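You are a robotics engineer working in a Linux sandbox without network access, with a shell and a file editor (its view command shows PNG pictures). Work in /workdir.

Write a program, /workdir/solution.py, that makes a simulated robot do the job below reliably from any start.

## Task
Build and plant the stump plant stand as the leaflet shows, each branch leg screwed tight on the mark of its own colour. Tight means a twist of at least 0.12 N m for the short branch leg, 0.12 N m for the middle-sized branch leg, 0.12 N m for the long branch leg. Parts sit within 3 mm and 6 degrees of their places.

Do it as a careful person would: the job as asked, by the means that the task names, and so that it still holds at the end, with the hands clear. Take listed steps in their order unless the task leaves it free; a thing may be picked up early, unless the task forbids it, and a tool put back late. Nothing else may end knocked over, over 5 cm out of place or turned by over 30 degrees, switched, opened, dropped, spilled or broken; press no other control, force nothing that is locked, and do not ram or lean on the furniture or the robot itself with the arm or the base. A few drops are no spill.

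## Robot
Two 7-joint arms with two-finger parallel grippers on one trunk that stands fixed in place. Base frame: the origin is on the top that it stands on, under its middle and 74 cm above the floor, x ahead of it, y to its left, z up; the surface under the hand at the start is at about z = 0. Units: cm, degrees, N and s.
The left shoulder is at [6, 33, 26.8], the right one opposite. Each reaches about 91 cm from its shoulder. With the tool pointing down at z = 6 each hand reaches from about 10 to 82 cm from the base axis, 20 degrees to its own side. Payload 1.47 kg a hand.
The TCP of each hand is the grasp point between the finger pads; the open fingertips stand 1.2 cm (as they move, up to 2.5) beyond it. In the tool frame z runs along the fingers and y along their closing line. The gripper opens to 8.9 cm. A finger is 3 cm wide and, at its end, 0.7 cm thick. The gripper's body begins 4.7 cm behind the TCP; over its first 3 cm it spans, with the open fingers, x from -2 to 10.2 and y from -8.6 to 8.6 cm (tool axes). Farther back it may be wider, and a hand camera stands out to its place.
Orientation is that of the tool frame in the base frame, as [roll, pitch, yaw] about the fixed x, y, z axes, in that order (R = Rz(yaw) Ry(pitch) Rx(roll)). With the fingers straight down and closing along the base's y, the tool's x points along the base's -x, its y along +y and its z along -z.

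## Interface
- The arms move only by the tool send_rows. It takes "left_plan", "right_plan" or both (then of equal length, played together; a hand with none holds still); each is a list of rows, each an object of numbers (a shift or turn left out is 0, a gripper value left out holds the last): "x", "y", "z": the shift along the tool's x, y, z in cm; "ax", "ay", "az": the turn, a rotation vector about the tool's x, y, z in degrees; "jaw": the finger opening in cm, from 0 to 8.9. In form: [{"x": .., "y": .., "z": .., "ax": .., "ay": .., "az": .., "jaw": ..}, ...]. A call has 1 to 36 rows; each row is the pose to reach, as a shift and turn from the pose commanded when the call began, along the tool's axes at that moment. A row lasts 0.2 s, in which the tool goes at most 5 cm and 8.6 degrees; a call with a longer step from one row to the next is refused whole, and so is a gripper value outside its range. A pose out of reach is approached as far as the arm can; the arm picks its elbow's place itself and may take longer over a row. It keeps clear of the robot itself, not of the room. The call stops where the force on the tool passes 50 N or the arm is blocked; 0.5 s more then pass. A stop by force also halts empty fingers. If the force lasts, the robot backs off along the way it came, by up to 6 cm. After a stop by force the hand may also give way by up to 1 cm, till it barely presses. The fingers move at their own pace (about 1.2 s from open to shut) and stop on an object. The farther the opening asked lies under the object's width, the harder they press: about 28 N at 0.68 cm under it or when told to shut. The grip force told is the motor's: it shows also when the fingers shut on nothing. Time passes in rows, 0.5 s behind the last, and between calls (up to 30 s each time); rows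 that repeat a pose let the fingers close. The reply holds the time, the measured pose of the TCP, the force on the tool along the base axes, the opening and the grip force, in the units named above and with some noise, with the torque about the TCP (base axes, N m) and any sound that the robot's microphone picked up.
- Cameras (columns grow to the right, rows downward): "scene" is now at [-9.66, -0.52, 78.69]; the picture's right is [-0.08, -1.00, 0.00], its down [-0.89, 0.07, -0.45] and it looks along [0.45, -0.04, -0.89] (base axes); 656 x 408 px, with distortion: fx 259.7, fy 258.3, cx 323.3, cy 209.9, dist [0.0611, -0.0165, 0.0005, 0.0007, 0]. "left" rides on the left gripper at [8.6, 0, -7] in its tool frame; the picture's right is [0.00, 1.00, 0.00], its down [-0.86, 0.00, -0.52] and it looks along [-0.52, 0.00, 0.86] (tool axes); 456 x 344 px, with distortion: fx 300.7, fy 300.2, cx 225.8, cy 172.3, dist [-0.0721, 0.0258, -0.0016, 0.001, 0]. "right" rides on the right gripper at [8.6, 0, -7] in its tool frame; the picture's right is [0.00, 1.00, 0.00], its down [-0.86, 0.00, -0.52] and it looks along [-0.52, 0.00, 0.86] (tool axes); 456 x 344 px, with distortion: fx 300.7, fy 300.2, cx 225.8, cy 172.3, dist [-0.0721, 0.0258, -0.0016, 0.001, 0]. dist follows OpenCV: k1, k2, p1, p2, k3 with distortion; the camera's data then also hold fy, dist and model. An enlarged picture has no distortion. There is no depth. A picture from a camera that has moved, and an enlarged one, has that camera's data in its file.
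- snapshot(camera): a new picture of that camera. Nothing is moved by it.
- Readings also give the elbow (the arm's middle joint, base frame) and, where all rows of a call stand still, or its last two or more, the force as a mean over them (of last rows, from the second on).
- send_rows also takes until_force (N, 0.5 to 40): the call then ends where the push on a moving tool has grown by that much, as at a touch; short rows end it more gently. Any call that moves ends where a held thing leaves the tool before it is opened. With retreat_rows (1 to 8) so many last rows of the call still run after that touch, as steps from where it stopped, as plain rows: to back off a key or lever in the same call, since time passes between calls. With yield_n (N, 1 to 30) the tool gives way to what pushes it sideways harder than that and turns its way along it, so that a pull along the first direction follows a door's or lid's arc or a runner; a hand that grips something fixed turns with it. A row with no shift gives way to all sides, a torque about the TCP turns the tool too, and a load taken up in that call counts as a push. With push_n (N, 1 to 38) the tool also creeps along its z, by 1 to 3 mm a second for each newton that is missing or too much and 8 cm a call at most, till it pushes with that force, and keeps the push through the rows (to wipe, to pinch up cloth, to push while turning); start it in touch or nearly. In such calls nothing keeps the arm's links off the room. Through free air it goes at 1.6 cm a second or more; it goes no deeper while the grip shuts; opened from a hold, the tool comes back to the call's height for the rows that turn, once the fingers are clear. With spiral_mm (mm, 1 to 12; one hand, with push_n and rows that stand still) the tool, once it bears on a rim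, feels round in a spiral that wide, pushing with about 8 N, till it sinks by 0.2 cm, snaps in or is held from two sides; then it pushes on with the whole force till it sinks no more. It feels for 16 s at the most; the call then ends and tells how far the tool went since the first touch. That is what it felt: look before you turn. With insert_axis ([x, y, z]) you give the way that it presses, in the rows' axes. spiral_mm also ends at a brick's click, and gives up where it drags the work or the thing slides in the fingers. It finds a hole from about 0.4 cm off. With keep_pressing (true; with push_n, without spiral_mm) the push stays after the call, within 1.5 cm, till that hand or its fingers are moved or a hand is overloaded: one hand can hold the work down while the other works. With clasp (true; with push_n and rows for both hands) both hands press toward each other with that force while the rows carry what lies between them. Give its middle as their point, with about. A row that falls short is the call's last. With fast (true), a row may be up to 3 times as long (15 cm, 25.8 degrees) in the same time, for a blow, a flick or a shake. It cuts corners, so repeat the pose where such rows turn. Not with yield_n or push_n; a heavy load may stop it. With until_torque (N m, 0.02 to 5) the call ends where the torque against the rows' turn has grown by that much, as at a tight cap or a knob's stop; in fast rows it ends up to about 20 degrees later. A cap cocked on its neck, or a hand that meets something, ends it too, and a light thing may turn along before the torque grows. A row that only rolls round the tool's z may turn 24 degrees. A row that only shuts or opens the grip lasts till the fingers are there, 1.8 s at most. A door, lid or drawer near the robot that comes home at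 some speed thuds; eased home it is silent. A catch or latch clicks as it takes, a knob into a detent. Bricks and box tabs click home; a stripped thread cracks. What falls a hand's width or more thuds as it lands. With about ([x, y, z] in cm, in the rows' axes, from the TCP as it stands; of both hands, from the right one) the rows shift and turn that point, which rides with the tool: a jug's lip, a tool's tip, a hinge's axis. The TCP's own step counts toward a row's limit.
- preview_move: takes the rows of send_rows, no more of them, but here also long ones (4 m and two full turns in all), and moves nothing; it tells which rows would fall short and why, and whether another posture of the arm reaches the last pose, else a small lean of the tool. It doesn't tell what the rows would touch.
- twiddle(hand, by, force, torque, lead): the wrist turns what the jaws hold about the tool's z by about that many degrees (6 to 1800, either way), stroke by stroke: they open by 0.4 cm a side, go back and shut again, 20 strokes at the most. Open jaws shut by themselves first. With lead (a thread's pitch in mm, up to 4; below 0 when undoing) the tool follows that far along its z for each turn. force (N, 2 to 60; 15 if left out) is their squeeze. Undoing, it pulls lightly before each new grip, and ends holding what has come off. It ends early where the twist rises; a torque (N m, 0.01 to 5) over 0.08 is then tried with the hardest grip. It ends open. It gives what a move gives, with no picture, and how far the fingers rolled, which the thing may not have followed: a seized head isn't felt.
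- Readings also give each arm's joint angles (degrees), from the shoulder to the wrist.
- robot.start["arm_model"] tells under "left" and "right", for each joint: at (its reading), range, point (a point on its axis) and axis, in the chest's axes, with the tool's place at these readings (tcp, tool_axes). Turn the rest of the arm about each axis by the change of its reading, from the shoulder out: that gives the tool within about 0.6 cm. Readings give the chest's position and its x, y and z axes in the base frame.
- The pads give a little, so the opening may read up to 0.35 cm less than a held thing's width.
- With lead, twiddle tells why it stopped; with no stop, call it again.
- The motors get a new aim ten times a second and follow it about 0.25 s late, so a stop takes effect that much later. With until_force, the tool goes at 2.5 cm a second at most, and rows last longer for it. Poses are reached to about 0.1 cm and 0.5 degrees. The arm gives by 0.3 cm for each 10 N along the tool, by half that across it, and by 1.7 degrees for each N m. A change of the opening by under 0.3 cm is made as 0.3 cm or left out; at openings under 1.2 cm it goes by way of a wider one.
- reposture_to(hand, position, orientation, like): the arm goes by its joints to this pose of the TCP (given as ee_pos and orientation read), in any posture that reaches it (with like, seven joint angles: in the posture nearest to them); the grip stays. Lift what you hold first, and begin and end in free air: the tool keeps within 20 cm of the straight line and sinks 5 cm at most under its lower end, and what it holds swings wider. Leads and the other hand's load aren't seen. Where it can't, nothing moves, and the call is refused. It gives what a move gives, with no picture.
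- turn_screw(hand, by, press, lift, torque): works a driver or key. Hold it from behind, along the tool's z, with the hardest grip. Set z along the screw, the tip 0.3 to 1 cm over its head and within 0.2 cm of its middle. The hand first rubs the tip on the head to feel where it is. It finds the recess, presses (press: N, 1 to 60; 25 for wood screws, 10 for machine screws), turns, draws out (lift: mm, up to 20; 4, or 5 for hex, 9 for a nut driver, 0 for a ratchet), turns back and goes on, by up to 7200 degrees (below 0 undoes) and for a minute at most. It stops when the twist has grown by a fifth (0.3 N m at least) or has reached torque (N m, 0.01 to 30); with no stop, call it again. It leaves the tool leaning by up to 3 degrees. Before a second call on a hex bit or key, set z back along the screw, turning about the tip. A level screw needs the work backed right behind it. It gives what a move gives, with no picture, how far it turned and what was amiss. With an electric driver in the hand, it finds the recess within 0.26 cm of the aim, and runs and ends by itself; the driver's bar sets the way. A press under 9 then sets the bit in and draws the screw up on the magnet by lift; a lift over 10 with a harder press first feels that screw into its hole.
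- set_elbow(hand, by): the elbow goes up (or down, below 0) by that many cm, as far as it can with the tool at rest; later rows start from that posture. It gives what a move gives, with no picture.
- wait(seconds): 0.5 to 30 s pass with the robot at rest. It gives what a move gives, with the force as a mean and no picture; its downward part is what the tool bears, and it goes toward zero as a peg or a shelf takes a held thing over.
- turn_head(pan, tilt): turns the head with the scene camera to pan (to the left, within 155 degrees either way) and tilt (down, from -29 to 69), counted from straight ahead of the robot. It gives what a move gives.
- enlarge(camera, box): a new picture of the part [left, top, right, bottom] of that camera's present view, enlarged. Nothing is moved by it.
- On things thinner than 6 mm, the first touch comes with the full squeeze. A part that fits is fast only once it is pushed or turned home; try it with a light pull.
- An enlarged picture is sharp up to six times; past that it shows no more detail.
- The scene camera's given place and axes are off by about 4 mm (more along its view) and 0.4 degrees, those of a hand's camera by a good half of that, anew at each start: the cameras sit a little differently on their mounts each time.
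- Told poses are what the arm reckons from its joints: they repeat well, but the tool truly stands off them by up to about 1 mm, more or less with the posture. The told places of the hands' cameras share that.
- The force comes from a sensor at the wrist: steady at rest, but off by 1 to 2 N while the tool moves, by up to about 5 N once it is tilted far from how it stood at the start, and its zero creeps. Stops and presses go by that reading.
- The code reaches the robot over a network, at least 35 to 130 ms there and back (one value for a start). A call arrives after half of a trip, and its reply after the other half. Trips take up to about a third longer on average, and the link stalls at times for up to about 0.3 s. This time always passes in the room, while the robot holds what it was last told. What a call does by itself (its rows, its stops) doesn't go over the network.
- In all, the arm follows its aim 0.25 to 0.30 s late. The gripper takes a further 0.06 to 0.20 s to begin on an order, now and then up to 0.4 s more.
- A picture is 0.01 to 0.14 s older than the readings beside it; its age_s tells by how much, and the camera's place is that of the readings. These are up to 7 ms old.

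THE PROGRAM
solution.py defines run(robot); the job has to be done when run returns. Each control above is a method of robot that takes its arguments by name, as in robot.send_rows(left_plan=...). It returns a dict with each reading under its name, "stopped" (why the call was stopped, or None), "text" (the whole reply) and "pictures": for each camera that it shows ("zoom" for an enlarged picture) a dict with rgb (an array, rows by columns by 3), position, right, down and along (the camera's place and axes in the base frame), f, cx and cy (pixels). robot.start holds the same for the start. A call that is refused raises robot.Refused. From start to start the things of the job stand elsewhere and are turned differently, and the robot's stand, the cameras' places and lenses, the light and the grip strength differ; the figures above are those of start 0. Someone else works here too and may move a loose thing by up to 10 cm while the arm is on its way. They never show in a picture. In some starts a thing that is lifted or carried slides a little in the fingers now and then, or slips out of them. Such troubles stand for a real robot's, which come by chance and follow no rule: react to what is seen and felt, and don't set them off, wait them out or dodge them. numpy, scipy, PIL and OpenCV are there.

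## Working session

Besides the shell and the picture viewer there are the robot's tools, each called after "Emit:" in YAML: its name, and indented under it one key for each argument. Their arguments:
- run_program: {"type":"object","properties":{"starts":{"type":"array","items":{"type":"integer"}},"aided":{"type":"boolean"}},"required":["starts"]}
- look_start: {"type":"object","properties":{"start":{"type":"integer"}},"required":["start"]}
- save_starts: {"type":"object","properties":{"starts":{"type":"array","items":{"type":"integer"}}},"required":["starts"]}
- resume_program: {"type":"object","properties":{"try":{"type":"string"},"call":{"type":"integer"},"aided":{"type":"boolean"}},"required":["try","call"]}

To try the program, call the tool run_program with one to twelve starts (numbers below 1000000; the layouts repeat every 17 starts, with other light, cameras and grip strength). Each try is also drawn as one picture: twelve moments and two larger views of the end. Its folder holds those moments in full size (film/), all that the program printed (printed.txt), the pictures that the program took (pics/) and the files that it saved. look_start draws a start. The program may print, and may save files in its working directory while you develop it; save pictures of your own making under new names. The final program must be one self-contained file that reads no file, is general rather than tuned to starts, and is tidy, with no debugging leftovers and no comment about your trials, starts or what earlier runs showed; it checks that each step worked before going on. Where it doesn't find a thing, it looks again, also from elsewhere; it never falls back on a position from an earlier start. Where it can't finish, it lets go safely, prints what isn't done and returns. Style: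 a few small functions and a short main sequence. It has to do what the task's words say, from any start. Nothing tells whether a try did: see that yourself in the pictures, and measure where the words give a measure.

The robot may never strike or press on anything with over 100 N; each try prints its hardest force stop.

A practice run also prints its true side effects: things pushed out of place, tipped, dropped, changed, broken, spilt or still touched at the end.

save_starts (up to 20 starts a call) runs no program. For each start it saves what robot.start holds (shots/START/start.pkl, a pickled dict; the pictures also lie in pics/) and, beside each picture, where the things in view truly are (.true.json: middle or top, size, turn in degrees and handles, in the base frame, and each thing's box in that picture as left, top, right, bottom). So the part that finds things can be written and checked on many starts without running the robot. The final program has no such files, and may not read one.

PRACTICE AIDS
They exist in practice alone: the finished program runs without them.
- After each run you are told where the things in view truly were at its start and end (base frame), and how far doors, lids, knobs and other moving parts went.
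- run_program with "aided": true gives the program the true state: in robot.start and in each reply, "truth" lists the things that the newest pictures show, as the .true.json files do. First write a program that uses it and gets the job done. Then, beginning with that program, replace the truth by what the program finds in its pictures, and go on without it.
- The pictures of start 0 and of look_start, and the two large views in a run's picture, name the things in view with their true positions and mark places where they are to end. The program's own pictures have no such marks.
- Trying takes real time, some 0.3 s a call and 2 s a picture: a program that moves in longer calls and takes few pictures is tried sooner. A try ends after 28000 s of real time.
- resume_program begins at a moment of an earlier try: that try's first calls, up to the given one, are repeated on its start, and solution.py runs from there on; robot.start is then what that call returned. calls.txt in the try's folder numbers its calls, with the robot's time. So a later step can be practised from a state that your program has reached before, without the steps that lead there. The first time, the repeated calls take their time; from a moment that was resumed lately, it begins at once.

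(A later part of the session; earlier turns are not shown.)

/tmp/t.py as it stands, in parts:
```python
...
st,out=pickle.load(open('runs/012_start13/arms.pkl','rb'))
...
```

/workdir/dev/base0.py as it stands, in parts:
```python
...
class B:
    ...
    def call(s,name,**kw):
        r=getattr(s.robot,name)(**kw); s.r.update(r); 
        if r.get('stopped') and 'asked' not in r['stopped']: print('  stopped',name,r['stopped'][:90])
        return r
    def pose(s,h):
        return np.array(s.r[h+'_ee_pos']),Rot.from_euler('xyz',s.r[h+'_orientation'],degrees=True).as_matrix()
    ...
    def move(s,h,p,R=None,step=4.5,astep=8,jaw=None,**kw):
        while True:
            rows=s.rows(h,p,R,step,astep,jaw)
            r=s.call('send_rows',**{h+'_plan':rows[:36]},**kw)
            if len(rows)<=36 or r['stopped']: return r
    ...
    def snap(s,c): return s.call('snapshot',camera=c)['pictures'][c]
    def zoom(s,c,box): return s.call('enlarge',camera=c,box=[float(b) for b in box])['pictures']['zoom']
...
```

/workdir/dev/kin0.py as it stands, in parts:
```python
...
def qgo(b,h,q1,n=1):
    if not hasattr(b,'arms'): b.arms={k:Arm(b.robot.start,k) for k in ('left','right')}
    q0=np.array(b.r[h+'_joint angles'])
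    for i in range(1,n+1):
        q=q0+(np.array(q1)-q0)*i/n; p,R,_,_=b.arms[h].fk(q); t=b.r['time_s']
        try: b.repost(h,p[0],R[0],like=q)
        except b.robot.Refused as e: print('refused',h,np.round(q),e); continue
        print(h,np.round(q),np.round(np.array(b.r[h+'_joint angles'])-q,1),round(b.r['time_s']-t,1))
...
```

```bash
cd /workdir && python3 -c "
import pickle,cv2,numpy as np
g=pickle.load(open('dev/geo5.pkl','rb'))
ims=[]
for k,(p,r) in g.items():
    im=cv2.resize(p['rgb'],(380,289),interpolation=cv2.INTER_AREA); im=np.ascontiguousarray(im)
    cv2.putText(im,k,(5,20),0,.6,(255,0,255),2); ims.append(im)
while len(ims)%4: ims.append(ims[0]*0)
M=np.vstack([np.hstack(ims[i:i+4]) for i in range(0,len(ims),4)])
cv2.imwrite('/tmp/m.png',M[...,::-1])
"; ls runs/010_start5/pics runs/009_start5/pics runs/007_start5/pics| head -80
python3 - <<'E'
import pickle,numpy as np
for s in range(17):
    st=pickle.load(open(f'/workdir/shots/{s}/start.pkl','rb'))
    print(s,st['left_ee_pos'],np.round(st['left_joint angles']).astype(int),st['right_ee_pos'],np.round(st['right_joint angles']).astype(int),st['head pan, tilt'])
E
```

```text
runs/007_start5/pics:
000_left.json
000_left.png
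000_right.json
000_right.png
000_scene.json
000_scene.png
010_left.json
010_left.png
014_left.json
014_left.png
017_left.json
017_left.png
022_left.json
022_left.png
028_left.json
028_left.png
031_left.json
031_left.png
034_left.json
034_left.png

runs/009_start5/pics:
019_left.json
019_left.png
040_left.json
040_left.png
065_left.json
065_left.png
078_left.json
078_left.png
085_left.json
085_left.png

runs/010_start5/pics:
077_scene.json
077_scene.png
081_left.json
081_left.png
086_left.json
086_left.png
089_left.json
089_left.png
094_left.json
094_left.png
100_left.json
100_left.png
105_right.json
105_right.png
110_right.json
110_right.png
113_right.json
113_right.png
117_right.json
117_right.png
122_right.json
122_right.png
126_right.json
126_right.png
131_right.json
131_right.png
134_right.json
134_right.png
140_right.json
140_right.png
145_right.json
145_right.png
149_right.json
149_right.png
153_right.json
153_right.png
158_right.json
158_right.png
165_left.json
165_left.png
170_left.json
170_left.png
172_left.json
172_left.png
175_left.json
0 [46.14, -2.88, 33.71] [  38   12    5   84   -1   84 -138] [39.55, -50.47, 27.42] [-69 -24  35 128  14  72 140] [-4.7, 63.1]
1 [45.9, 5.78, 23.43] [  24    2   11  113    0   64 -145] [43.82, -36.0, 28.5] [  77  -50  -58  124  -41   89 -147] [-19.5, 61.4]
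2 [46.2, -3.03, 30.65] [  37   12    6   89   -1   79 -137] [45.29, -46.43, 32.37] [-72 -19  45 114  13  80 149] [-20.8, 60.8]
3 [38.72, 5.68, 28.37] [  42  -10   -2  118    0   72 -140] [36.03, -34.14, 36.23] [  75  -58  -40  122  -35  105 -140] [-8.1, 57.8]
4 [38.47, 25.68, 35.1] [  34  -29  -16  123   -8   86 -159] [44.45, -12.82, 28.15] [  47   -9  -18  117   -3   71 -150] [12.7, 61.1]
5 [45.9, 5.84, 23.42] [  28    2    6  113    0   64 -146] [45.6, -31.74, 26.14] [  72  -33  -58  126  -28   75 -154] [-6.2, 60.3]
6 [38.58, -6.77, 35.02] [  45    7    6   88   -1   85 -129] [6.83, -73.04, 33.94] [-88 -15  -1 114   0  81  91] [-42.2, 59.2]
7 [31.93, -2.94, 36.45] [  50   -6    4  102    0   85 -126] [41.89, -43.94, 35.14] [-55 -24  30 116  12  85 152] [-18.8, 59.9]
8 [46.18, 3.08, 33.1] [  24    4   13   95   -1   81 -143] [47.84, -29.42, 25.66] [  76  -26  -62  122  -24   72 -156] [14.1, 60.7]
9 [44.68, 12.12, 28.82] [  40   -8  -11  115   -2   72 -150] [37.94, -26.51, 31.61] [  62  -40  -36  129  -22   85 -145] [1.1, 62.6]
10 [35.23, 17.06, 32.38] [  62  -32  -25  128  -14   82 -138] [37.99, -9.45, 29.62] [  48  -16  -11  122   -3   74 -141] [1.3, 60.5]
11 [39.0, -3.53, 32.4] [  44    2    4   98    0   79 -132] [43.4, -33.07, 32.33] [  58  -32  -45  121  -22   84 -159] [-28.6, 62.8]
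12 [32.62, 21.63, 35.83] [  63  -42  -25  127  -17   92 -137] [38.7, -6.06, 27.99] [  36  -10    4  120    1   71 -141] [6.1, 59.4]
13 [41.83, 19.79, 31.2] [  78  -30  -45  121  -21   81 -140] [54.94, -33.06, 31.11] [ 106  -39  -80   98  -38   90 -151] [3.6, 59.6]
14 [37.95, 9.76, 33.13] [  48  -17  -11  117   -3   80 -141] [35.69, -29.5, 34.33] [  60  -46  -34  128  -24   93 -146] [-9.5, 59.5]
15 [45.9, -6.29, 25.86] [  35   17   11   91   -4   73 -133] [6.78, -73.03, 29.36] [-88 -15  -1 122   0  73  91] [-34.6, 60.5]
16 [46.28, -0.92, 26.89] [  27   10   15   98   -3   72 -138] [43.64, -46.96, 26.7] [-70 -21  43 125  15  71 147] [-24.6, 61.4]
```

View /tmp/m.png

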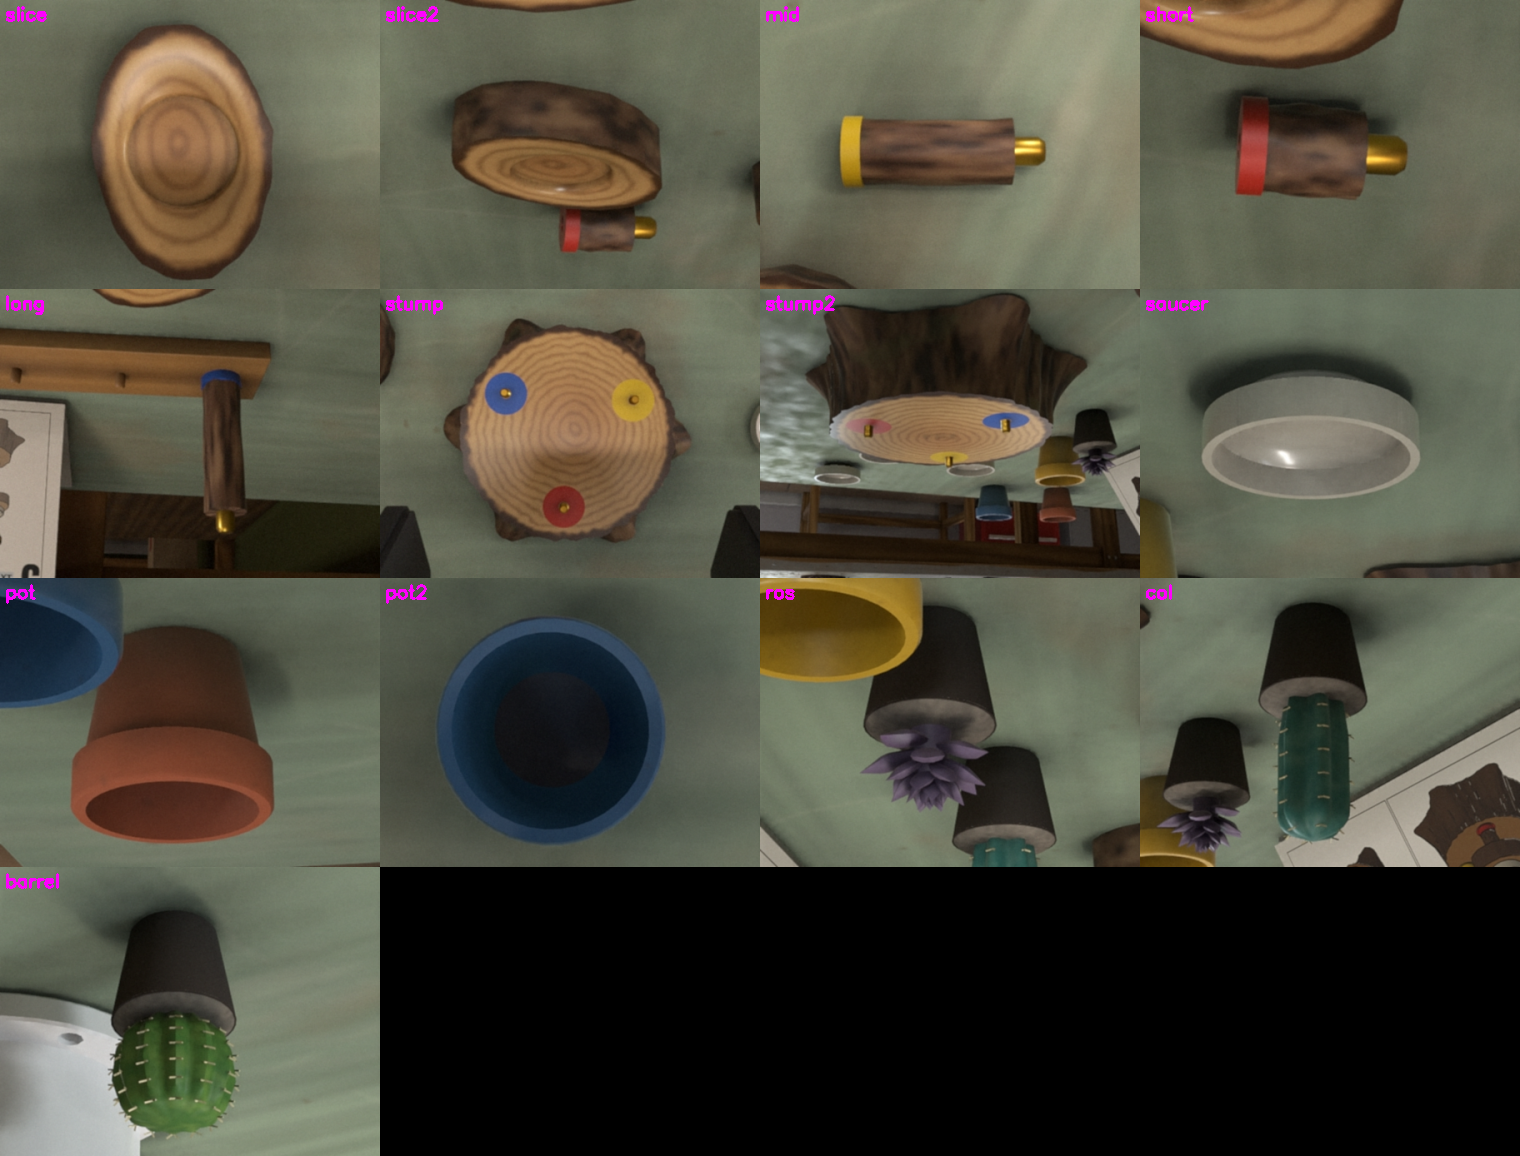

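```bash
cd /workdir && cat dev/base0.py dev/kin0.py > solution.py && cat >> solution.py <<'E'
def run(robot):
    import sys; sys.stdout=open('log.txt','w',buffering=1)
    b=B(robot); out={}
    truth={}
    def keep(name,p):
        out[name]=(p,{k:v for k,v in b.r.items() if k not in('pictures','text','arm_model')})
    for h in ('left','right'):
        p,R=b.pose(h); b.move(h,[p[0],p[1],40],R)
    for h in ('left','right'):
        q=np.array(b.r[h+'_joint angles']); q[[1,2,3,4,5]]=-12,0,100,0,92; q[0]=np.clip(q[0],-60,40) if h=='right' else np.clip(q[0]+b.r[h+'_joint angles'][2],0,50)
        if h=='right': q[0]=np.clip(b.r[h+'_joint angles'][0]+b.r[h+'_joint angles'][2],-60,30)
        qgo(b,h,q); q[[1,3,5]]=-12,20,0; qgo(b,h,q,2)
    keep('wide',b.snap('scene'))
    L=[t for t in b.r['truth'] if 'leaflet' in t['name']][0]['box']
    cx,cy=(L[0]+L[2])/2,(L[1]+L[3])/2; hw=max((L[2]-L[0])/2,(L[3]-L[1])/2*1.6)
    keep('leaf',b.zoom('scene',[max(0,cx-hw),max(0,cy-hw/1.6),cx+hw,cy+hw/1.6]))
    for i,x in enumerate((130,300)):
        for j,y in enumerate((50,175)):
            keep(f'tile{i}{j}',b.zoom('scene',[x,y,x+230,y+144]))
    for pan in (45,-45):
        b.call('turn_head',pan=pan,tilt=62); keep(f'pan{pan}',b.snap('scene'))
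    b.call('turn_head',pan=0,tilt=62); keep('pan0',b.snap('scene'))
    pickle.dump((robot.start,out),open('survey.pkl','wb'))
E
```

```text
(no output)
```

Emit:
run_program:
  starts: [0,1,2,3,4,5,6,7,8]
  aided: true

```text
start 0: the program crashed; ended at 12 s after 9 calls; force stops 0; side effects: none; picture: runs/013_start0/film.png
truly, at the start (base frame, cm): stump foot middle [30.9, -17.6, 2.9], turned 38.0 degrees; log slice middle [13.6, 9.3, 1.0], turned 37.0 degrees; pot saucer middle [42.2, -27.9, 0.8], turned -34.0 degrees; orange thumb pot middle [65.6, -31.0, 2.1], turned 32.0 degrees; log slice middle [6.8, -10.2, 1.0], turned 103.0 degrees; pot saucer middle [50.2, -36.5, 0.8], turned -17.0 degrees; blue thumb pot middle [53.6, -28.3, 2.1], turned -59.0 degrees; barrel cactus middle [41.9, -44.9, 3.2], turned -132.0 degrees; log slice middle [21.5, -2.3, 1.0], turned 143.0 degrees; pot saucer middle [69.4, -16.1, 0.8], turned -72.0 degrees; yellow thumb pot middle [61.6, -39.6, 2.1], turned 119.0 degrees; column cactus middle [50.6, -46.3, 4.0], turned 58.0 degrees; short branch leg middle [24.6, 2.6, 1.1], turned -139.0 degrees; middle-sized branch leg middle [21.8, 14.7, 1.1], turned -20.0 degrees; long branch leg middle [25.7, 9.7, 5.9], turned -39.0 degrees; plant stand leaflet middle [52.5, 6.3, 13.3], turned -43.0 degrees
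truly, at the end (base frame, cm): stump foot middle [30.9, -17.6, 2.9], turned 38.0 degrees; log slice middle [13.6, 9.3, 1.0], turned 37.0 degrees; pot saucer middle [42.2, -27.9, 0.8], turned -34.0 degrees; orange thumb pot middle [65.6, -31.0, 2.1], turned 32.0 degrees; rosette succulent middle [28.8, -39.9, 2.9], turned -162.0 degrees; log slice middle [6.8, -10.2, 1.0], turned 103.0 degrees; pot saucer middle [50.2, -36.5, 0.8], turned -17.0 degrees; blue thumb pot middle [53.6, -28.3, 2.1], turned -59.0 degrees; barrel cactus middle [41.9, -44.9, 3.2], turned -132.0 degrees; log slice middle [21.5, -2.3, 1.0], turned 143.0 degrees; pot saucer middle [69.4, -16.1, 0.8], turned -72.0 degrees; yellow thumb pot middle [61.6, -39.6, 2.1], turned 119.0 degrees; column cactus middle [50.6, -46.3, 4.0], turned 58.0 degrees; short branch leg middle [24.6, 2.6, 1.1], turned -139.0 degrees; middle-sized branch leg middle [21.8, 14.7, 1.1], turned -20.0 degrees; long branch leg middle [25.7, 9.7, 5.9], turned -39.0 degrees
Traceback (most recent call last):
  File "solution.py", line 124, in run
    L=[t for t in b.r['truth'] if 'leaflet' in t['name']][0]['box']
      ~~~~~~~~~~~~~~~~~~~~~~~~~~~~~~~~~~~~~~~~~~~~~~~~~~~^^^
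IndexError: list index out of range

start 1: the program crashed; ended at 15 s after 9 calls; force stops 0; side effects: none; picture: runs/013_start1/film.png
truly, at the start (base frame, cm): stump foot middle [35.4, -17.3, 2.9], turned -22.0 degrees; log slice middle [27.9, 2.8, 1.0], turned -10.0 degrees; pot saucer middle [46.7, -1.2, 0.8], turned 66.0 degrees; orange thumb pot middle [56.5, -31.3, 2.1], turned -128.0 degrees; rosette succulent middle [54.5, -24.0, 2.9], turned 57.0 degrees; log slice middle [8.3, -19.6, 1.0], turned 111.0 degrees; pot saucer middle [65.0, -23.4, 0.8], turned 174.0 degrees; blue thumb pot middle [53.8, -52.3, 2.1], turned -86.0 degrees; barrel cactus middle [48.1, -32.5, 3.2], turned 165.0 degrees; log slice middle [15.8, 13.1, 1.0], turned 69.0 degrees; pot saucer middle [76.5, -31.9, 0.8], turned -138.0 degrees; yellow thumb pot middle [66.4, -38.2, 2.1], turned -78.0 degrees; column cactus middle [57.8, -15.3, 4.0], turned -28.0 degrees; short branch leg middle [40.3, 3.6, 2.3], turned -143.0 degrees; middle-sized branch leg middle [37.7, 16.0, 1.1], turned -152.0 degrees; long branch leg middle [31.0, 14.2, 5.9], turned -45.0 degrees
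truly, at the end (base frame, cm): stump foot middle [35.4, -17.3, 2.9], turned -22.0 degrees; log slice middle [27.9, 2.8, 1.0], turned -10.0 degrees; pot saucer middle [46.7, -1.2, 0.8], turned 66.0 degrees; orange thumb pot middle [56.5, -31.3, 2.1], turned -128.0 degrees; rosette succulent middle [54.5, -24.0, 2.9], turned 57.0 degrees; log slice middle [8.3, -19.6, 1.0], turned 111.0 degrees; pot saucer middle [65.0, -23.4, 0.8], turned 174.0 degrees; blue thumb pot middle [53.8, -52.3, 2.1], turned -86.0 degrees; barrel cactus middle [48.1, -32.5, 3.2], turned 165.0 degrees; log slice middle [15.8, 13.1, 1.0], turned 69.0 degrees; pot saucer middle [76.5, -31.9, 0.8], turned -138.0 degrees; yellow thumb pot middle [66.4, -38.2, 2.1], turned -78.0 degrees; column cactus middle [57.8, -15.3, 4.0], turned -28.0 degrees; short branch leg middle [40.3, 3.6, 2.3], turned -143.0 degrees; middle-sized branch leg middle [37.7, 16.0, 1.1], turned -152.0 degrees; long branch leg middle [31.0, 14.2, 5.9], turned -45.0 degrees
Traceback (most recent call last):
  File "solution.py", line 124, in run
    L=[t for t in b.r['truth'] if 'leaflet' in t['name']][0]['box']
      ~~~~~~~~~~~~~~~~~~~~~~~~~~~~~~~~~~~~~~~~~~~~~~~~~~~^^^
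IndexError: list index out of range

start 2: the program crashed; ended at 14 s after 9 calls; force stops 0; side effects: none; picture: runs/013_start2/film.png
truly, at the start (base frame, cm): stump foot middle [28.1, -27.1, 2.9], turned -129.0 degrees; log slice middle [10.0, -21.2, 1.0], turned -138.0 degrees; pot saucer middle [39.3, -13.8, 0.8], turned -44.0 degrees; orange thumb pot middle [49.2, -26.2, 2.1], turned 116.0 degrees; rosette succulent middle [51.9, -53.3, 2.9], turned 3.0 degrees; log slice middle [3.0, -11.3, 1.0], turned 38.0 degrees; pot saucer middle [44.5, -34.2, 0.8], turned -79.0 degrees; blue thumb pot middle [47.7, -16.5, 2.1], turned 50.0 degrees; log slice middle [22.7, -3.9, 1.0], turned -9.0 degrees; pot saucer middle [52.6, -41.5, 0.8], turned -130.0 degrees; yellow thumb pot middle [64.6, -27.5, 2.1], turned -10.0 degrees; column cactus middle [75.1, -31.2, 4.0], turned -153.0 degrees; short branch leg middle [36.7, -7.2, 1.1], turned 142.0 degrees; middle-sized branch leg middle [13.3, 10.3, 1.1], turned -150.0 degrees; long branch leg middle [24.8, 7.5, 5.9], turned -42.0 degrees; plant stand leaflet middle [53.1, 0.1, 13.3], turned -44.0 degrees
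truly, at the end (base frame, cm): stump foot middle [28.1, -27.1, 2.9], turned -129.0 degrees; log slice middle [10.0, -21.2, 1.0], turned -138.0 degrees; pot saucer middle [39.3, -13.8, 0.8], turned -44.0 degrees; orange thumb pot middle [49.2, -26.2, 2.1], turned 116.0 degrees; rosette succulent middle [51.9, -53.3, 2.9], turned 3.0 degrees; log slice middle [3.0, -11.3, 1.0], turned 38.0 degrees; pot saucer middle [44.5, -34.2, 0.8], turned -79.0 degrees; blue thumb pot middle [47.7, -16.5, 2.1], turned 50.0 degrees; log slice middle [22.7, -3.9, 1.0], turned -9.0 degrees; pot saucer middle [52.6, -41.5, 0.8], turned -130.0 degrees; yellow thumb pot middle [64.6, -27.5, 2.1], turned -10.0 degrees; column cactus middle [75.1, -31.2, 4.0], turned -153.0 degrees; short branch leg middle [36.7, -7.2, 1.1], turned 142.0 degrees; middle-sized branch leg middle [13.3, 10.3, 1.1], turned -150.0 degrees; long branch leg middle [24.8, 7.5, 5.9], turned -42.0 degrees
Traceback (most recent call last):
  File "solution.py", line 124, in run
    L=[t for t in b.r['truth'] if 'leaflet' in t['name']][0]['box']
      ~~~~~~~~~~~~~~~~~~~~~~~~~~~~~~~~~~~~~~~~~~~~~~~~~~~^^^
IndexError: list index out of range

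start 3: the program crashed; ended at 11 s after 9 calls; force stops 0; side effects: none; picture: runs/013_start3/film.png
truly, at the start (base frame, cm): stump foot middle [37.0, -22.6, 2.9], turned 34.0 degrees; log slice middle [25.7, -7.4, 1.0], turned 36.0 degrees; pot saucer middle [66.4, -27.3, 0.8], turned -98.0 degrees; orange thumb pot middle [79.2, -27.9, 2.1], turned -45.0 degrees; rosette succulent middle [60.4, -21.8, 2.9], turned -22.0 degrees; log slice middle [16.9, 0.8, 1.0], turned -39.0 degrees; pot saucer middle [56.3, -28.9, 0.8], turned 123.0 degrees; blue thumb pot middle [46.1, -7.5, 2.1], turned -169.0 degrees; barrel cactus middle [73.2, -35.3, 3.2], turned -159.0 degrees; log slice middle [25.0, 7.7, 1.0], turned -74.0 degrees; pot saucer middle [52.6, -45.7, 0.8], turned 155.0 degrees; yellow thumb pot middle [78.3, -18.2, 2.1], turned 24.0 degrees; column cactus middle [55.7, -10.6, 4.0], turned 174.0 degrees; short branch leg middle [40.3, 3.6, 2.3], turned -174.0 degrees; middle-sized branch leg middle [35.4, 19.6, 1.1], turned -172.0 degrees; long branch leg middle [31.0, 14.2, 5.9], turned -45.0 degrees
truly, at the end (base frame, cm): stump foot middle [37.0, -22.6, 2.9], turned 34.0 degrees; log slice middle [25.7, -7.4, 1.0], turned 36.0 degrees; pot saucer middle [66.4, -27.3, 0.8], turned -98.0 degrees; orange thumb pot middle [79.2, -27.9, 2.1], turned -45.0 degrees; rosette succulent middle [60.4, -21.8, 2.9], turned -22.0 degrees; log slice middle [16.9, 0.8, 1.0], turned -39.0 degrees; pot saucer middle [56.3, -28.9, 0.8], turned 123.0 degrees; blue thumb pot middle [46.1, -7.5, 2.1], turned -169.0 degrees; barrel cactus middle [73.2, -35.3, 3.2], turned -159.0 degrees; log slice middle [25.0, 7.7, 1.0], turned -74.0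 degrees; pot saucer middle [52.6, -45.7, 0.8], turned 155.0 degrees; yellow thumb pot middle [78.3, -18.2, 2.1], turned 24.0 degrees; column cactus middle [55.7, -10.6, 4.0], turned 174.0 degrees; short branch leg middle [40.3, 3.6, 2.3], turned -174.0 degrees; middle-sized branch leg middle [35.4, 19.6, 1.1], turned -172.0 degrees; long branch leg middle [31.0, 14.2, 5.9], turned -45.0 degrees
Traceback (most recent call last):
  File "solution.py", line 124, in run
    L=[t for t in b.r['truth'] if 'leaflet' in t['name']][0]['box']
      ~~~~~~~~~~~~~~~~~~~~~~~~~~~~~~~~~~~~~~~~~~~~~~~~~~~^^^
IndexError: list index out of range

start 4: the program crashed; ended at 12 s after 9 calls; force stops 0; side effects: none; picture: runs/013_start4/film.png
truly, at the start (base frame, cm): stump foot middle [44.4, -1.5, 2.9], turned 0.0 degrees; log slice middle [27.7, -1.4, 1.0], turned 27.0 degrees; pot saucer middle [50.0, -15.2, 0.8], turned 12.0 degrees; orange thumb pot middle [78.2, 6.1, 2.1], turned -8.0 degrees; rosette succulent middle [57.8, 11.8, 2.9], turned -173.0 degrees; log slice middle [11.3, -9.0, 1.0], turned -43.0 degrees; pot saucer middle [71.6, -6.2, 0.8], turned -18.0 degrees; blue thumb pot middle [64.9, 16.1, 2.1], turned -30.0 degrees; barrel cactus middle [74.7, 25.6, 3.2], turned -18.0 degrees; log slice middle [8.7, 20.1, 1.0], turned -95.0 degrees; pot saucer middle [80.0, -10.5, 0.8], turned -23.0 degrees; yellow thumb pot middle [59.1, -2.5, 2.1], turned -2.0 degrees; column cactus middle [65.7, 7.0, 4.0], turned -171.0 degrees; short branch leg middle [15.6, 10.9, 1.1], turned 120.0 degrees; middle-sized branch leg middle [43.5, 10.3, 1.1], turned -45.0 degrees; long branch leg middle [23.8, 14.3, 5.9], turned -4.0 degrees
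truly, at the end (base frame, cm): stump foot middle [44.4, -1.5, 2.9], turned 0.0 degrees; log slice middle [27.7, -1.4, 1.0], turned 27.0 degrees; pot saucer middle [50.0, -15.2, 0.8], turned 12.0 degrees; orange thumb pot middle [78.2, 6.1, 2.1], turned -8.0 degrees; rosette succulent middle [57.8, 11.8, 2.9], turned -173.0 degrees; log slice middle [11.3, -9.0, 1.0], turned -43.0 degrees; pot saucer middle [71.6, -6.2, 0.8], turned -18.0 degrees; blue thumb pot middle [64.9, 16.1, 2.1], turned -30.0 degrees; barrel cactus middle [74.7, 25.6, 3.2], turned -18.0 degrees; log slice middle [8.7, 20.1, 1.0], turned -95.0 degrees; pot saucer middle [80.0, -10.5, 0.8], turned -23.0 degrees; yellow thumb pot middle [59.1, -2.5, 2.1], turned -2.0 degrees; column cactus middle [65.7, 7.0, 4.0], turned -171.0 degrees; short branch leg middle [15.6, 10.9, 1.1], turned 120.0 degrees; middle-sized branch leg middle [43.5, 10.3, 1.1], turned -45.0 degrees; long branch leg middle [23.8, 14.3, 5.9], turned -4.0 degrees
Traceback (most recent call last):
  File "solution.py", line 124, in run
    L=[t for t in b.r['truth'] if 'leaflet' in t['name']][0]['box']
      ~~~~~~~~~~~~~~~~~~~~~~~~~~~~~~~~~~~~~~~~~~~~~~~~~~~^^^
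IndexError: list index out of range

start 5: the program crashed; ended at 13 s after 9 calls; force stops 0; side effects: none; picture: runs/013_start5/film.png
truly, at the start (base frame, cm): stump foot middle [27.3, -11.8, 2.9], turned -93.0 degrees; log slice middle [34.8, 5.1, 1.0], turned 6.0 degrees; pot saucer middle [27.7, -28.9, 0.8], turned 15.0 degrees; orange thumb pot middle [54.8, -41.6, 2.1], turned 70.0 degrees; rosette succulent middle [42.4, -15.5, 2.9], turned -64.0 degrees; log slice middle [22.9, 22.5, 1.0], turned 17.0 degrees; pot saucer middle [24.8, -39.8, 0.8], turned -132.0 degrees; blue thumb pot middle [46.2, -43.4, 2.1], turned 159.0 degrees; log slice middle [34.6, 19.0, 1.0], turned -40.0 degrees; pot saucer middle [37.7, -31.0, 0.8], turned -78.0 degrees; yellow thumb pot middle [43.6, -23.0, 2.1], turned 123.0 degrees; column cactus middle [41.6, -5.2, 4.0], turned 16.0 degrees; short branch leg middle [32.6, 27.1, 1.1], turned 172.0 degrees; middle-sized branch leg middle [21.0, 13.8, 1.1], turned -154.0 degrees; long branch leg middle [45.6, 23.7, 5.9], turned -86.0 degrees; plant stand leaflet middle [61.6, -6.8, 13.3], turned -90.0 degrees
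truly, at the end (base frame, cm): stump foot middle [27.3, -11.8, 2.9], turned -93.0 degrees; log slice middle [34.8, 5.1, 1.0], turned 6.0 degrees; pot saucer middle [27.7, -28.9, 0.8], turned 15.0 degrees; orange thumb pot middle [54.8, -41.6, 2.1], turned 70.0 degrees; rosette succulent middle [42.4, -15.5, 2.9], turned -64.0 degrees; log slice middle [22.9, 22.5, 1.0], turned 17.0 degrees; pot saucer middle [24.8, -39.8, 0.8], turned -132.0 degrees; blue thumb pot middle [46.2, -43.4, 2.1], turned 159.0 degrees; log slice middle [34.6, 19.0, 1.0], turned -40.0 degrees; pot saucer middle [37.7, -31.0, 0.8], turned -78.0 degrees; yellow thumb pot middle [43.6, -23.0, 2.1], turned 123.0 degrees; column cactus middle [41.6, -5.2, 4.0], turned 16.0 degrees; short branch leg middle [32.6, 27.1, 1.1], turned 172.0 degrees; middle-sized branch leg middle [21.0, 13.8, 1.1], turned -154.0 degrees; long branch leg middle [45.6, 23.7, 5.9], turned -86.0 degrees
Traceback (most recent call last):
  File "solution.py", line 124, in run
    L=[t for t in b.r['truth'] if 'leaflet' in t['name']][0]['box']
      ~~~~~~~~~~~~~~~~~~~~~~~~~~~~~~~~~~~~~~~~~~~~~~~~~~~^^^
IndexError: list index out of range

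start 6: the program crashed; ended at 15 s after 9 calls; force stops 0; side effects: none; picture: runs/013_start6/film.png
truly, at the start (base frame, cm): stump foot middle [26.0, -36.2, 2.9], turned -89.0 degrees; log slice middle [16.9, -17.6, 1.0], turned 71.0 degrees; pot saucer middle [53.9, -62.2, 0.8], turned -51.0 degrees; orange thumb pot middle [37.1, -60.0, 2.1], turned -134.0 degrees; rosette succulent middle [44.6, -49.1, 2.9], turned 119.0 degrees; log slice middle [21.2, 1.3, 1.0], turned 67.0 degrees; pot saucer middle [22.6, -62.8, 0.8], turned -89.0 degrees; blue thumb pot middle [16.7, -54.1, 2.1], turned 3.0 degrees; barrel cactus middle [41.1, -40.4, 3.2], turned 78.0 degrees; log slice middle [36.0, -13.4, 1.0], turned -84.0 degrees; pot saucer middle [32.8, -70.6, 0.8], turned 90.0 degrees; yellow thumb pot middle [5.8, -51.0, 2.1], turned 73.0 degrees; column cactus middle [45.7, -30.7, 4.0], turned -96.0 degrees; short branch leg middle [27.4, -16.5, 1.1], turned 84.0 degrees; middle-sized branch leg middle [39.2, -4.9, 1.1], turned -166.0 degrees; long branch leg middle [46.9, -6.6, 5.9], turned -89.0 degrees
truly, at the end (base frame, cm): stump foot middle [26.0, -36.2, 2.9], turned -89.0 degrees; log slice middle [16.9, -17.6, 1.0], turned 71.0 degrees; pot saucer middle [53.9, -62.2, 0.8], turned -51.0 degrees; orange thumb pot middle [37.1, -60.0, 2.1], turned -134.0 degrees; rosette succulent middle [44.6, -49.1, 2.9], turned 119.0 degrees; log slice middle [21.2, 1.3, 1.0], turned 67.0 degrees; barrel cactus middle [41.1, -40.4, 3.2], turned 78.0 degrees; log slice middle [36.0, -13.4, 1.0], turned -84.0 degrees; yellow thumb pot middle [5.8, -51.0, 2.1], turned 73.0 degrees; column cactus middle [45.7, -30.7, 4.0], turned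 -96.0 degrees; short branch leg middle [27.4, -16.5, 1.1], turned 84.0 degrees; middle-sized branch leg middle [39.2, -4.9, 1.1], turned -166.0 degrees; long branch leg middle [46.9, -6.6, 5.9], turned -89.0 degrees
Traceback (most recent call last):
  File "solution.py", line 124, in run
    L=[t for t in b.r['truth'] if 'leaflet' in t['name']][0]['box']
      ~~~~~~~~~~~~~~~~~~~~~~~~~~~~~~~~~~~~~~~~~~~~~~~~~~~^^^
IndexError: list index out of range

start 7: the program crashed; ended at 12 s after 9 calls; force stops 0; side effects: none; picture: runs/013_start7/film.png
truly, at the start (base frame, cm): stump foot middle [27.9, -21.1, 2.9], turned -132.0 degrees; log slice middle [18.0, -5.8, 1.0], turned -25.0 degrees; pot saucer middle [41.3, -48.6, 0.8], turned -2.0 degrees; orange thumb pot middle [67.1, -16.5, 2.1], turned -158.0 degrees; rosette succulent middle [74.9, -22.3, 2.9], turned 1.0 degrees; log slice middle [16.3, 10.0, 1.0], turned 140.0 degrees; pot saucer middle [62.9, -34.1, 0.8], turned -113.0 degrees; blue thumb pot middle [34.5, -39.0, 2.1], turned -30.0 degrees; barrel cactus middle [49.0, -17.0, 3.2], turned 148.0 degrees; log slice middle [8.7, -16.0, 1.0], turned -56.0 degrees; pot saucer middle [44.3, -34.2, 0.8], turned -94.0 degrees; yellow thumb pot middle [56.7, -27.1, 2.1], turned 89.0 degrees; column cactus middle [53.3, -37.8, 4.0], turned -113.0 degrees; short branch leg middle [41.0, -11.1, 1.1], turned 71.0 degrees; middle-sized branch leg middle [36.9, -0.5, 1.1], turned 163.0 degrees; long branch leg middle [23.1, 16.6, 5.9], turned -44.0 degrees
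truly, at the end (base frame, cm): stump foot middle [27.9, -21.1, 2.9], turned -132.0 degrees; log slice middle [18.0, -5.8, 1.0], turned -25.0 degrees; pot saucer middle [41.3, -48.6, 0.8], turned -2.0 degrees; orange thumb pot middle [67.1, -16.5, 2.1], turned -158.0 degrees; rosette succulent middle [74.9, -22.3, 2.9], turned 1.0 degrees; log slice middle [16.3, 10.0, 1.0], turned 140.0 degrees; pot saucer middle [62.9, -34.1, 0.8], turned -113.0 degrees; blue thumb pot middle [34.5, -39.0, 2.1], turned -30.0 degrees; barrel cactus middle [49.0, -17.0, 3.2], turned 148.0 degrees; log slice middle [8.7, -16.0, 1.0], turned -56.0 degrees; pot saucer middle [44.3, -34.2, 0.8], turned -94.0 degrees; yellow thumb pot middle [56.7, -27.1, 2.1], turned 89.0 degrees; column cactus middle [53.3, -37.8, 4.0], turned -113.0 degrees; short branch leg middle [41.0, -11.1, 1.1], turned 71.0 degrees; middle-sized branch leg middle [36.9, -0.5, 1.1], turned 163.0 degrees; long branch leg middle [23.1, 16.6, 5.9], turned -44.0 degrees
Traceback (most recent call last):
  File "solution.py", line 124, in run
    L=[t for t in b.r['truth'] if 'leaflet' in t['name']][0]['box']
      ~~~~~~~~~~~~~~~~~~~~~~~~~~~~~~~~~~~~~~~~~~~~~~~~~~~^^^
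IndexError: list index out of range

start 8: the program crashed; ended at 12 s after 9 calls; force stops 0; side effects: none; picture: runs/013_start8/film.png
truly, at the start (base frame, cm): stump foot middle [38.1, 3.7, 2.9], turned -176.0 degrees; log slice middle [58.1, 4.5, 1.0], turned -148.0 degrees; pot saucer middle [4.3, 15.9, 0.8], turned 178.0 degrees; orange thumb pot middle [16.6, 14.6, 2.1], turned 85.0 degrees; rosette succulent middle [39.0, -10.8, 2.9], turned -91.0 degrees; log slice middle [74.7, 1.8, 1.0], turned -70.0 degrees; pot saucer middle [3.7, -18.8, 0.8], turned 96.0 degrees; blue thumb pot middle [18.7, -3.6, 2.1], turned 141.0 degrees; barrel cactus middle [32.4, -12.4, 3.2], turned -68.0 degrees; log slice middle [71.3, -22.5, 1.0], turned 150.0 degrees; pot saucer middle [11.9, -12.7, 0.8], turned 94.0 degrees; yellow thumb pot middle [10.1, 6.3, 2.1], turned -12.0 degrees; column cactus middle [10.9, -22.4, 4.0], turned -90.0 degrees; short branch leg middle [56.7, -11.9, 1.1], turned 169.0 degrees; middle-sized branch leg middle [21.4, -18.7, 1.1], turned 81.0 degrees; long branch leg middle [61.0, -17.1, 5.9], turned -177.0 degrees
truly, at the end (base frame, cm): stump foot middle [38.1, 3.7, 2.9], turned -176.0 degrees; log slice middle [58.1, 4.5, 1.0], turned -148.0 degrees; pot saucer middle [4.3, 15.9, 0.8], turned 178.0 degrees; orange thumb pot middle [16.6, 14.6, 2.1], turned 85.0 degrees; rosette succulent middle [39.0, -10.8, 2.9], turned -91.0 degrees; log slice middle [74.7, 1.8, 1.0], turned -70.0 degrees; pot saucer middle [3.7, -18.8, 0.8], turned 96.0 degrees; blue thumb pot middle [18.7, -3.6, 2.1], turned 141.0 degrees; barrel cactus middle [32.4, -12.4, 3.2], turned -68.0 degrees; log slice middle [71.3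, -22.5, 1.0], turned 150.0 degrees; pot saucer middle [11.9, -12.7, 0.8], turned 94.0 degrees; yellow thumb pot middle [10.1, 6.3, 2.1], turned -12.0 degrees; column cactus middle [10.9, -22.4, 4.0], turned -90.0 degrees; short branch leg middle [56.7, -11.9, 1.1], turned 169.0 degrees; middle-sized branch leg middle [21.4, -18.7, 1.1], turned 81.0 degrees; long branch leg middle [61.0, -17.1, 5.9], turned -177.0 degrees
Traceback (most recent call last):
  File "solution.py", line 124, in run
    L=[t for t in b.r['truth'] if 'leaflet' in t['name']][0]['box']
      ~~~~~~~~~~~~~~~~~~~~~~~~~~~~~~~~~~~~~~~~~~~~~~~~~~~^^^
IndexError: list index out of range
```

```bash
cd /workdir && rm -rf runs/013_* && python3 - <<'E'
s=open('solution.py').read()
a=s.index("    L=[t for t"); b_=s.index("    for pan in (45,-45)")
s=s[:a]+"""    for i,x in enumerate((40,230,420)):
        for j,y in enumerate((0,115,230)):
            keep(f'tile{i}{j}',b.zoom('scene',[x,y,x+220,y+138]))
"""+s[b_:]
s=s.replace("    keep('wide',b.snap('scene'))","    b.call('turn_head',pan=-10,tilt=62); keep('wide',b.snap('scene'))").replace("    b.call('turn_head',pan=0,tilt=62); keep('pan0',b.snap('scene'))\n","").replace("(45,-45)","(45,-60)")
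open('solution.py','w').write(s)
E
```

```text
(no output)
```

Emit:
run_program:
  starts: [8]
  aided: true

```text
start 8: the program ran to its end; ended at 18 s after 23 calls; force stops 0; side effects: none; picture: runs/014_start8/film.png
truly, at the start (base frame, cm): stump foot middle [38.1, 3.7, 2.9], turned -176.0 degrees; log slice middle [58.1, 4.5, 1.0], turned -148.0 degrees; pot saucer middle [4.3, 15.9, 0.8], turned 178.0 degrees; orange thumb pot middle [16.6, 14.6, 2.1], turned 85.0 degrees; rosette succulent middle [39.0, -10.8, 2.9], turned -91.0 degrees; log slice middle [74.7, 1.8, 1.0], turned -70.0 degrees; pot saucer middle [3.7, -18.8, 0.8], turned 96.0 degrees; blue thumb pot middle [18.7, -3.6, 2.1], turned 141.0 degrees; barrel cactus middle [32.4, -12.4, 3.2], turned -68.0 degrees; log slice middle [71.3, -22.5, 1.0], turned 150.0 degrees; pot saucer middle [11.9, -12.7, 0.8], turned 94.0 degrees; yellow thumb pot middle [10.1, 6.3, 2.1], turned -12.0 degrees; column cactus middle [10.9, -22.4, 4.0], turned -90.0 degrees; short branch leg middle [56.7, -11.9, 1.1], turned 169.0 degrees; middle-sized branch leg middle [21.4, -18.7, 1.1], turned 81.0 degrees; long branch leg middle [61.0, -17.1, 5.9], turned -177.0 degrees
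truly, at the end (base frame, cm): stump foot middle [38.1, 3.7, 2.9], turned -176.0 degrees; log slice middle [58.1, 4.5, 1.0], turned -148.0 degrees; pot saucer middle [4.3, 15.9, 0.8], turned 178.0 degrees; orange thumb pot middle [16.6, 14.6, 2.1], turned 85.0 degrees; rosette succulent middle [39.0, -10.8, 2.9], turned -91.0 degrees; log slice middle [74.7, 1.8, 1.0], turned -70.0 degrees; pot saucer middle [3.7, -18.8, 0.8], turned 96.0 degrees; blue thumb pot middle [18.7, -3.6, 2.1], turned 141.0 degrees; barrel cactus middle [32.4, -12.4, 3.2], turned -68.0 degrees; log slice middle [71.3, -22.5, 1.0], turned 150.0 degrees; pot saucer middle [11.9, -12.7, 0.8], turned 94.0 degrees; yellow thumb pot middle [10.1, 6.3, 2.1], turned -12.0 degrees; column cactus middle [10.9, -22.4, 4.0], turned -90.0 degrees; short branch leg middle [56.7, -11.9, 1.1], turned 169.0 degrees; middle-sized branch leg middle [21.4, -18.7, 1.1], turned 81.0 degrees; long branch leg middle [61.0, -17.1, 5.9], turned -177.0 degrees
```

```bash
cd /workdir && python3 -c "
import pickle,cv2,numpy as np
st,o=pickle.load(open('runs/014_start8/survey.pkl','rb'))
M=np.vstack([np.hstack([o['wide'][0]['rgb'],o['pan45'][0]['rgb']]),np.hstack([o['pan-60'][0]['rgb'],o['tile20'][0]['rgb'][:408]])])
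cv2.imwrite('/tmp/m.png',M[...,::-1])
"; cat runs/014_start8/log.txt
```

```text
left [  38.  -12.    0.  100.    0.   92. -142.] [-0.9 -0.1  0.6  0.1  0.3  0.  -0.2] 1.3
left [  37.  -12.    0.   60.    0.   46. -142.] [-1.8  0.1  1.3 -0.1  0.4  0.3  0.1] 1.6
left [  38.  -12.    0.   20.    0.    0. -142.] [ 0.5  0.5 -0.2 -1.3 -0.6  1.   0.2] 1.7
right [  20.  -12.    0.  100.    0.   92. -159.] [ 0.6  0.1 -0.4 -0.2 -0.2  0.2  0. ] 1.9
right [  21.  -12.   -0.   60.   -0.   46. -159.] [ 0.9  0.4 -0.7 -0.9 -0.1  0.8  0.2] 1.6
right [  20.  -12.    0.   20.    0.    0. -159.] [ 2.2 -0.8 -0.7  1.  -3.8  0.3  2.2] 1.7
```

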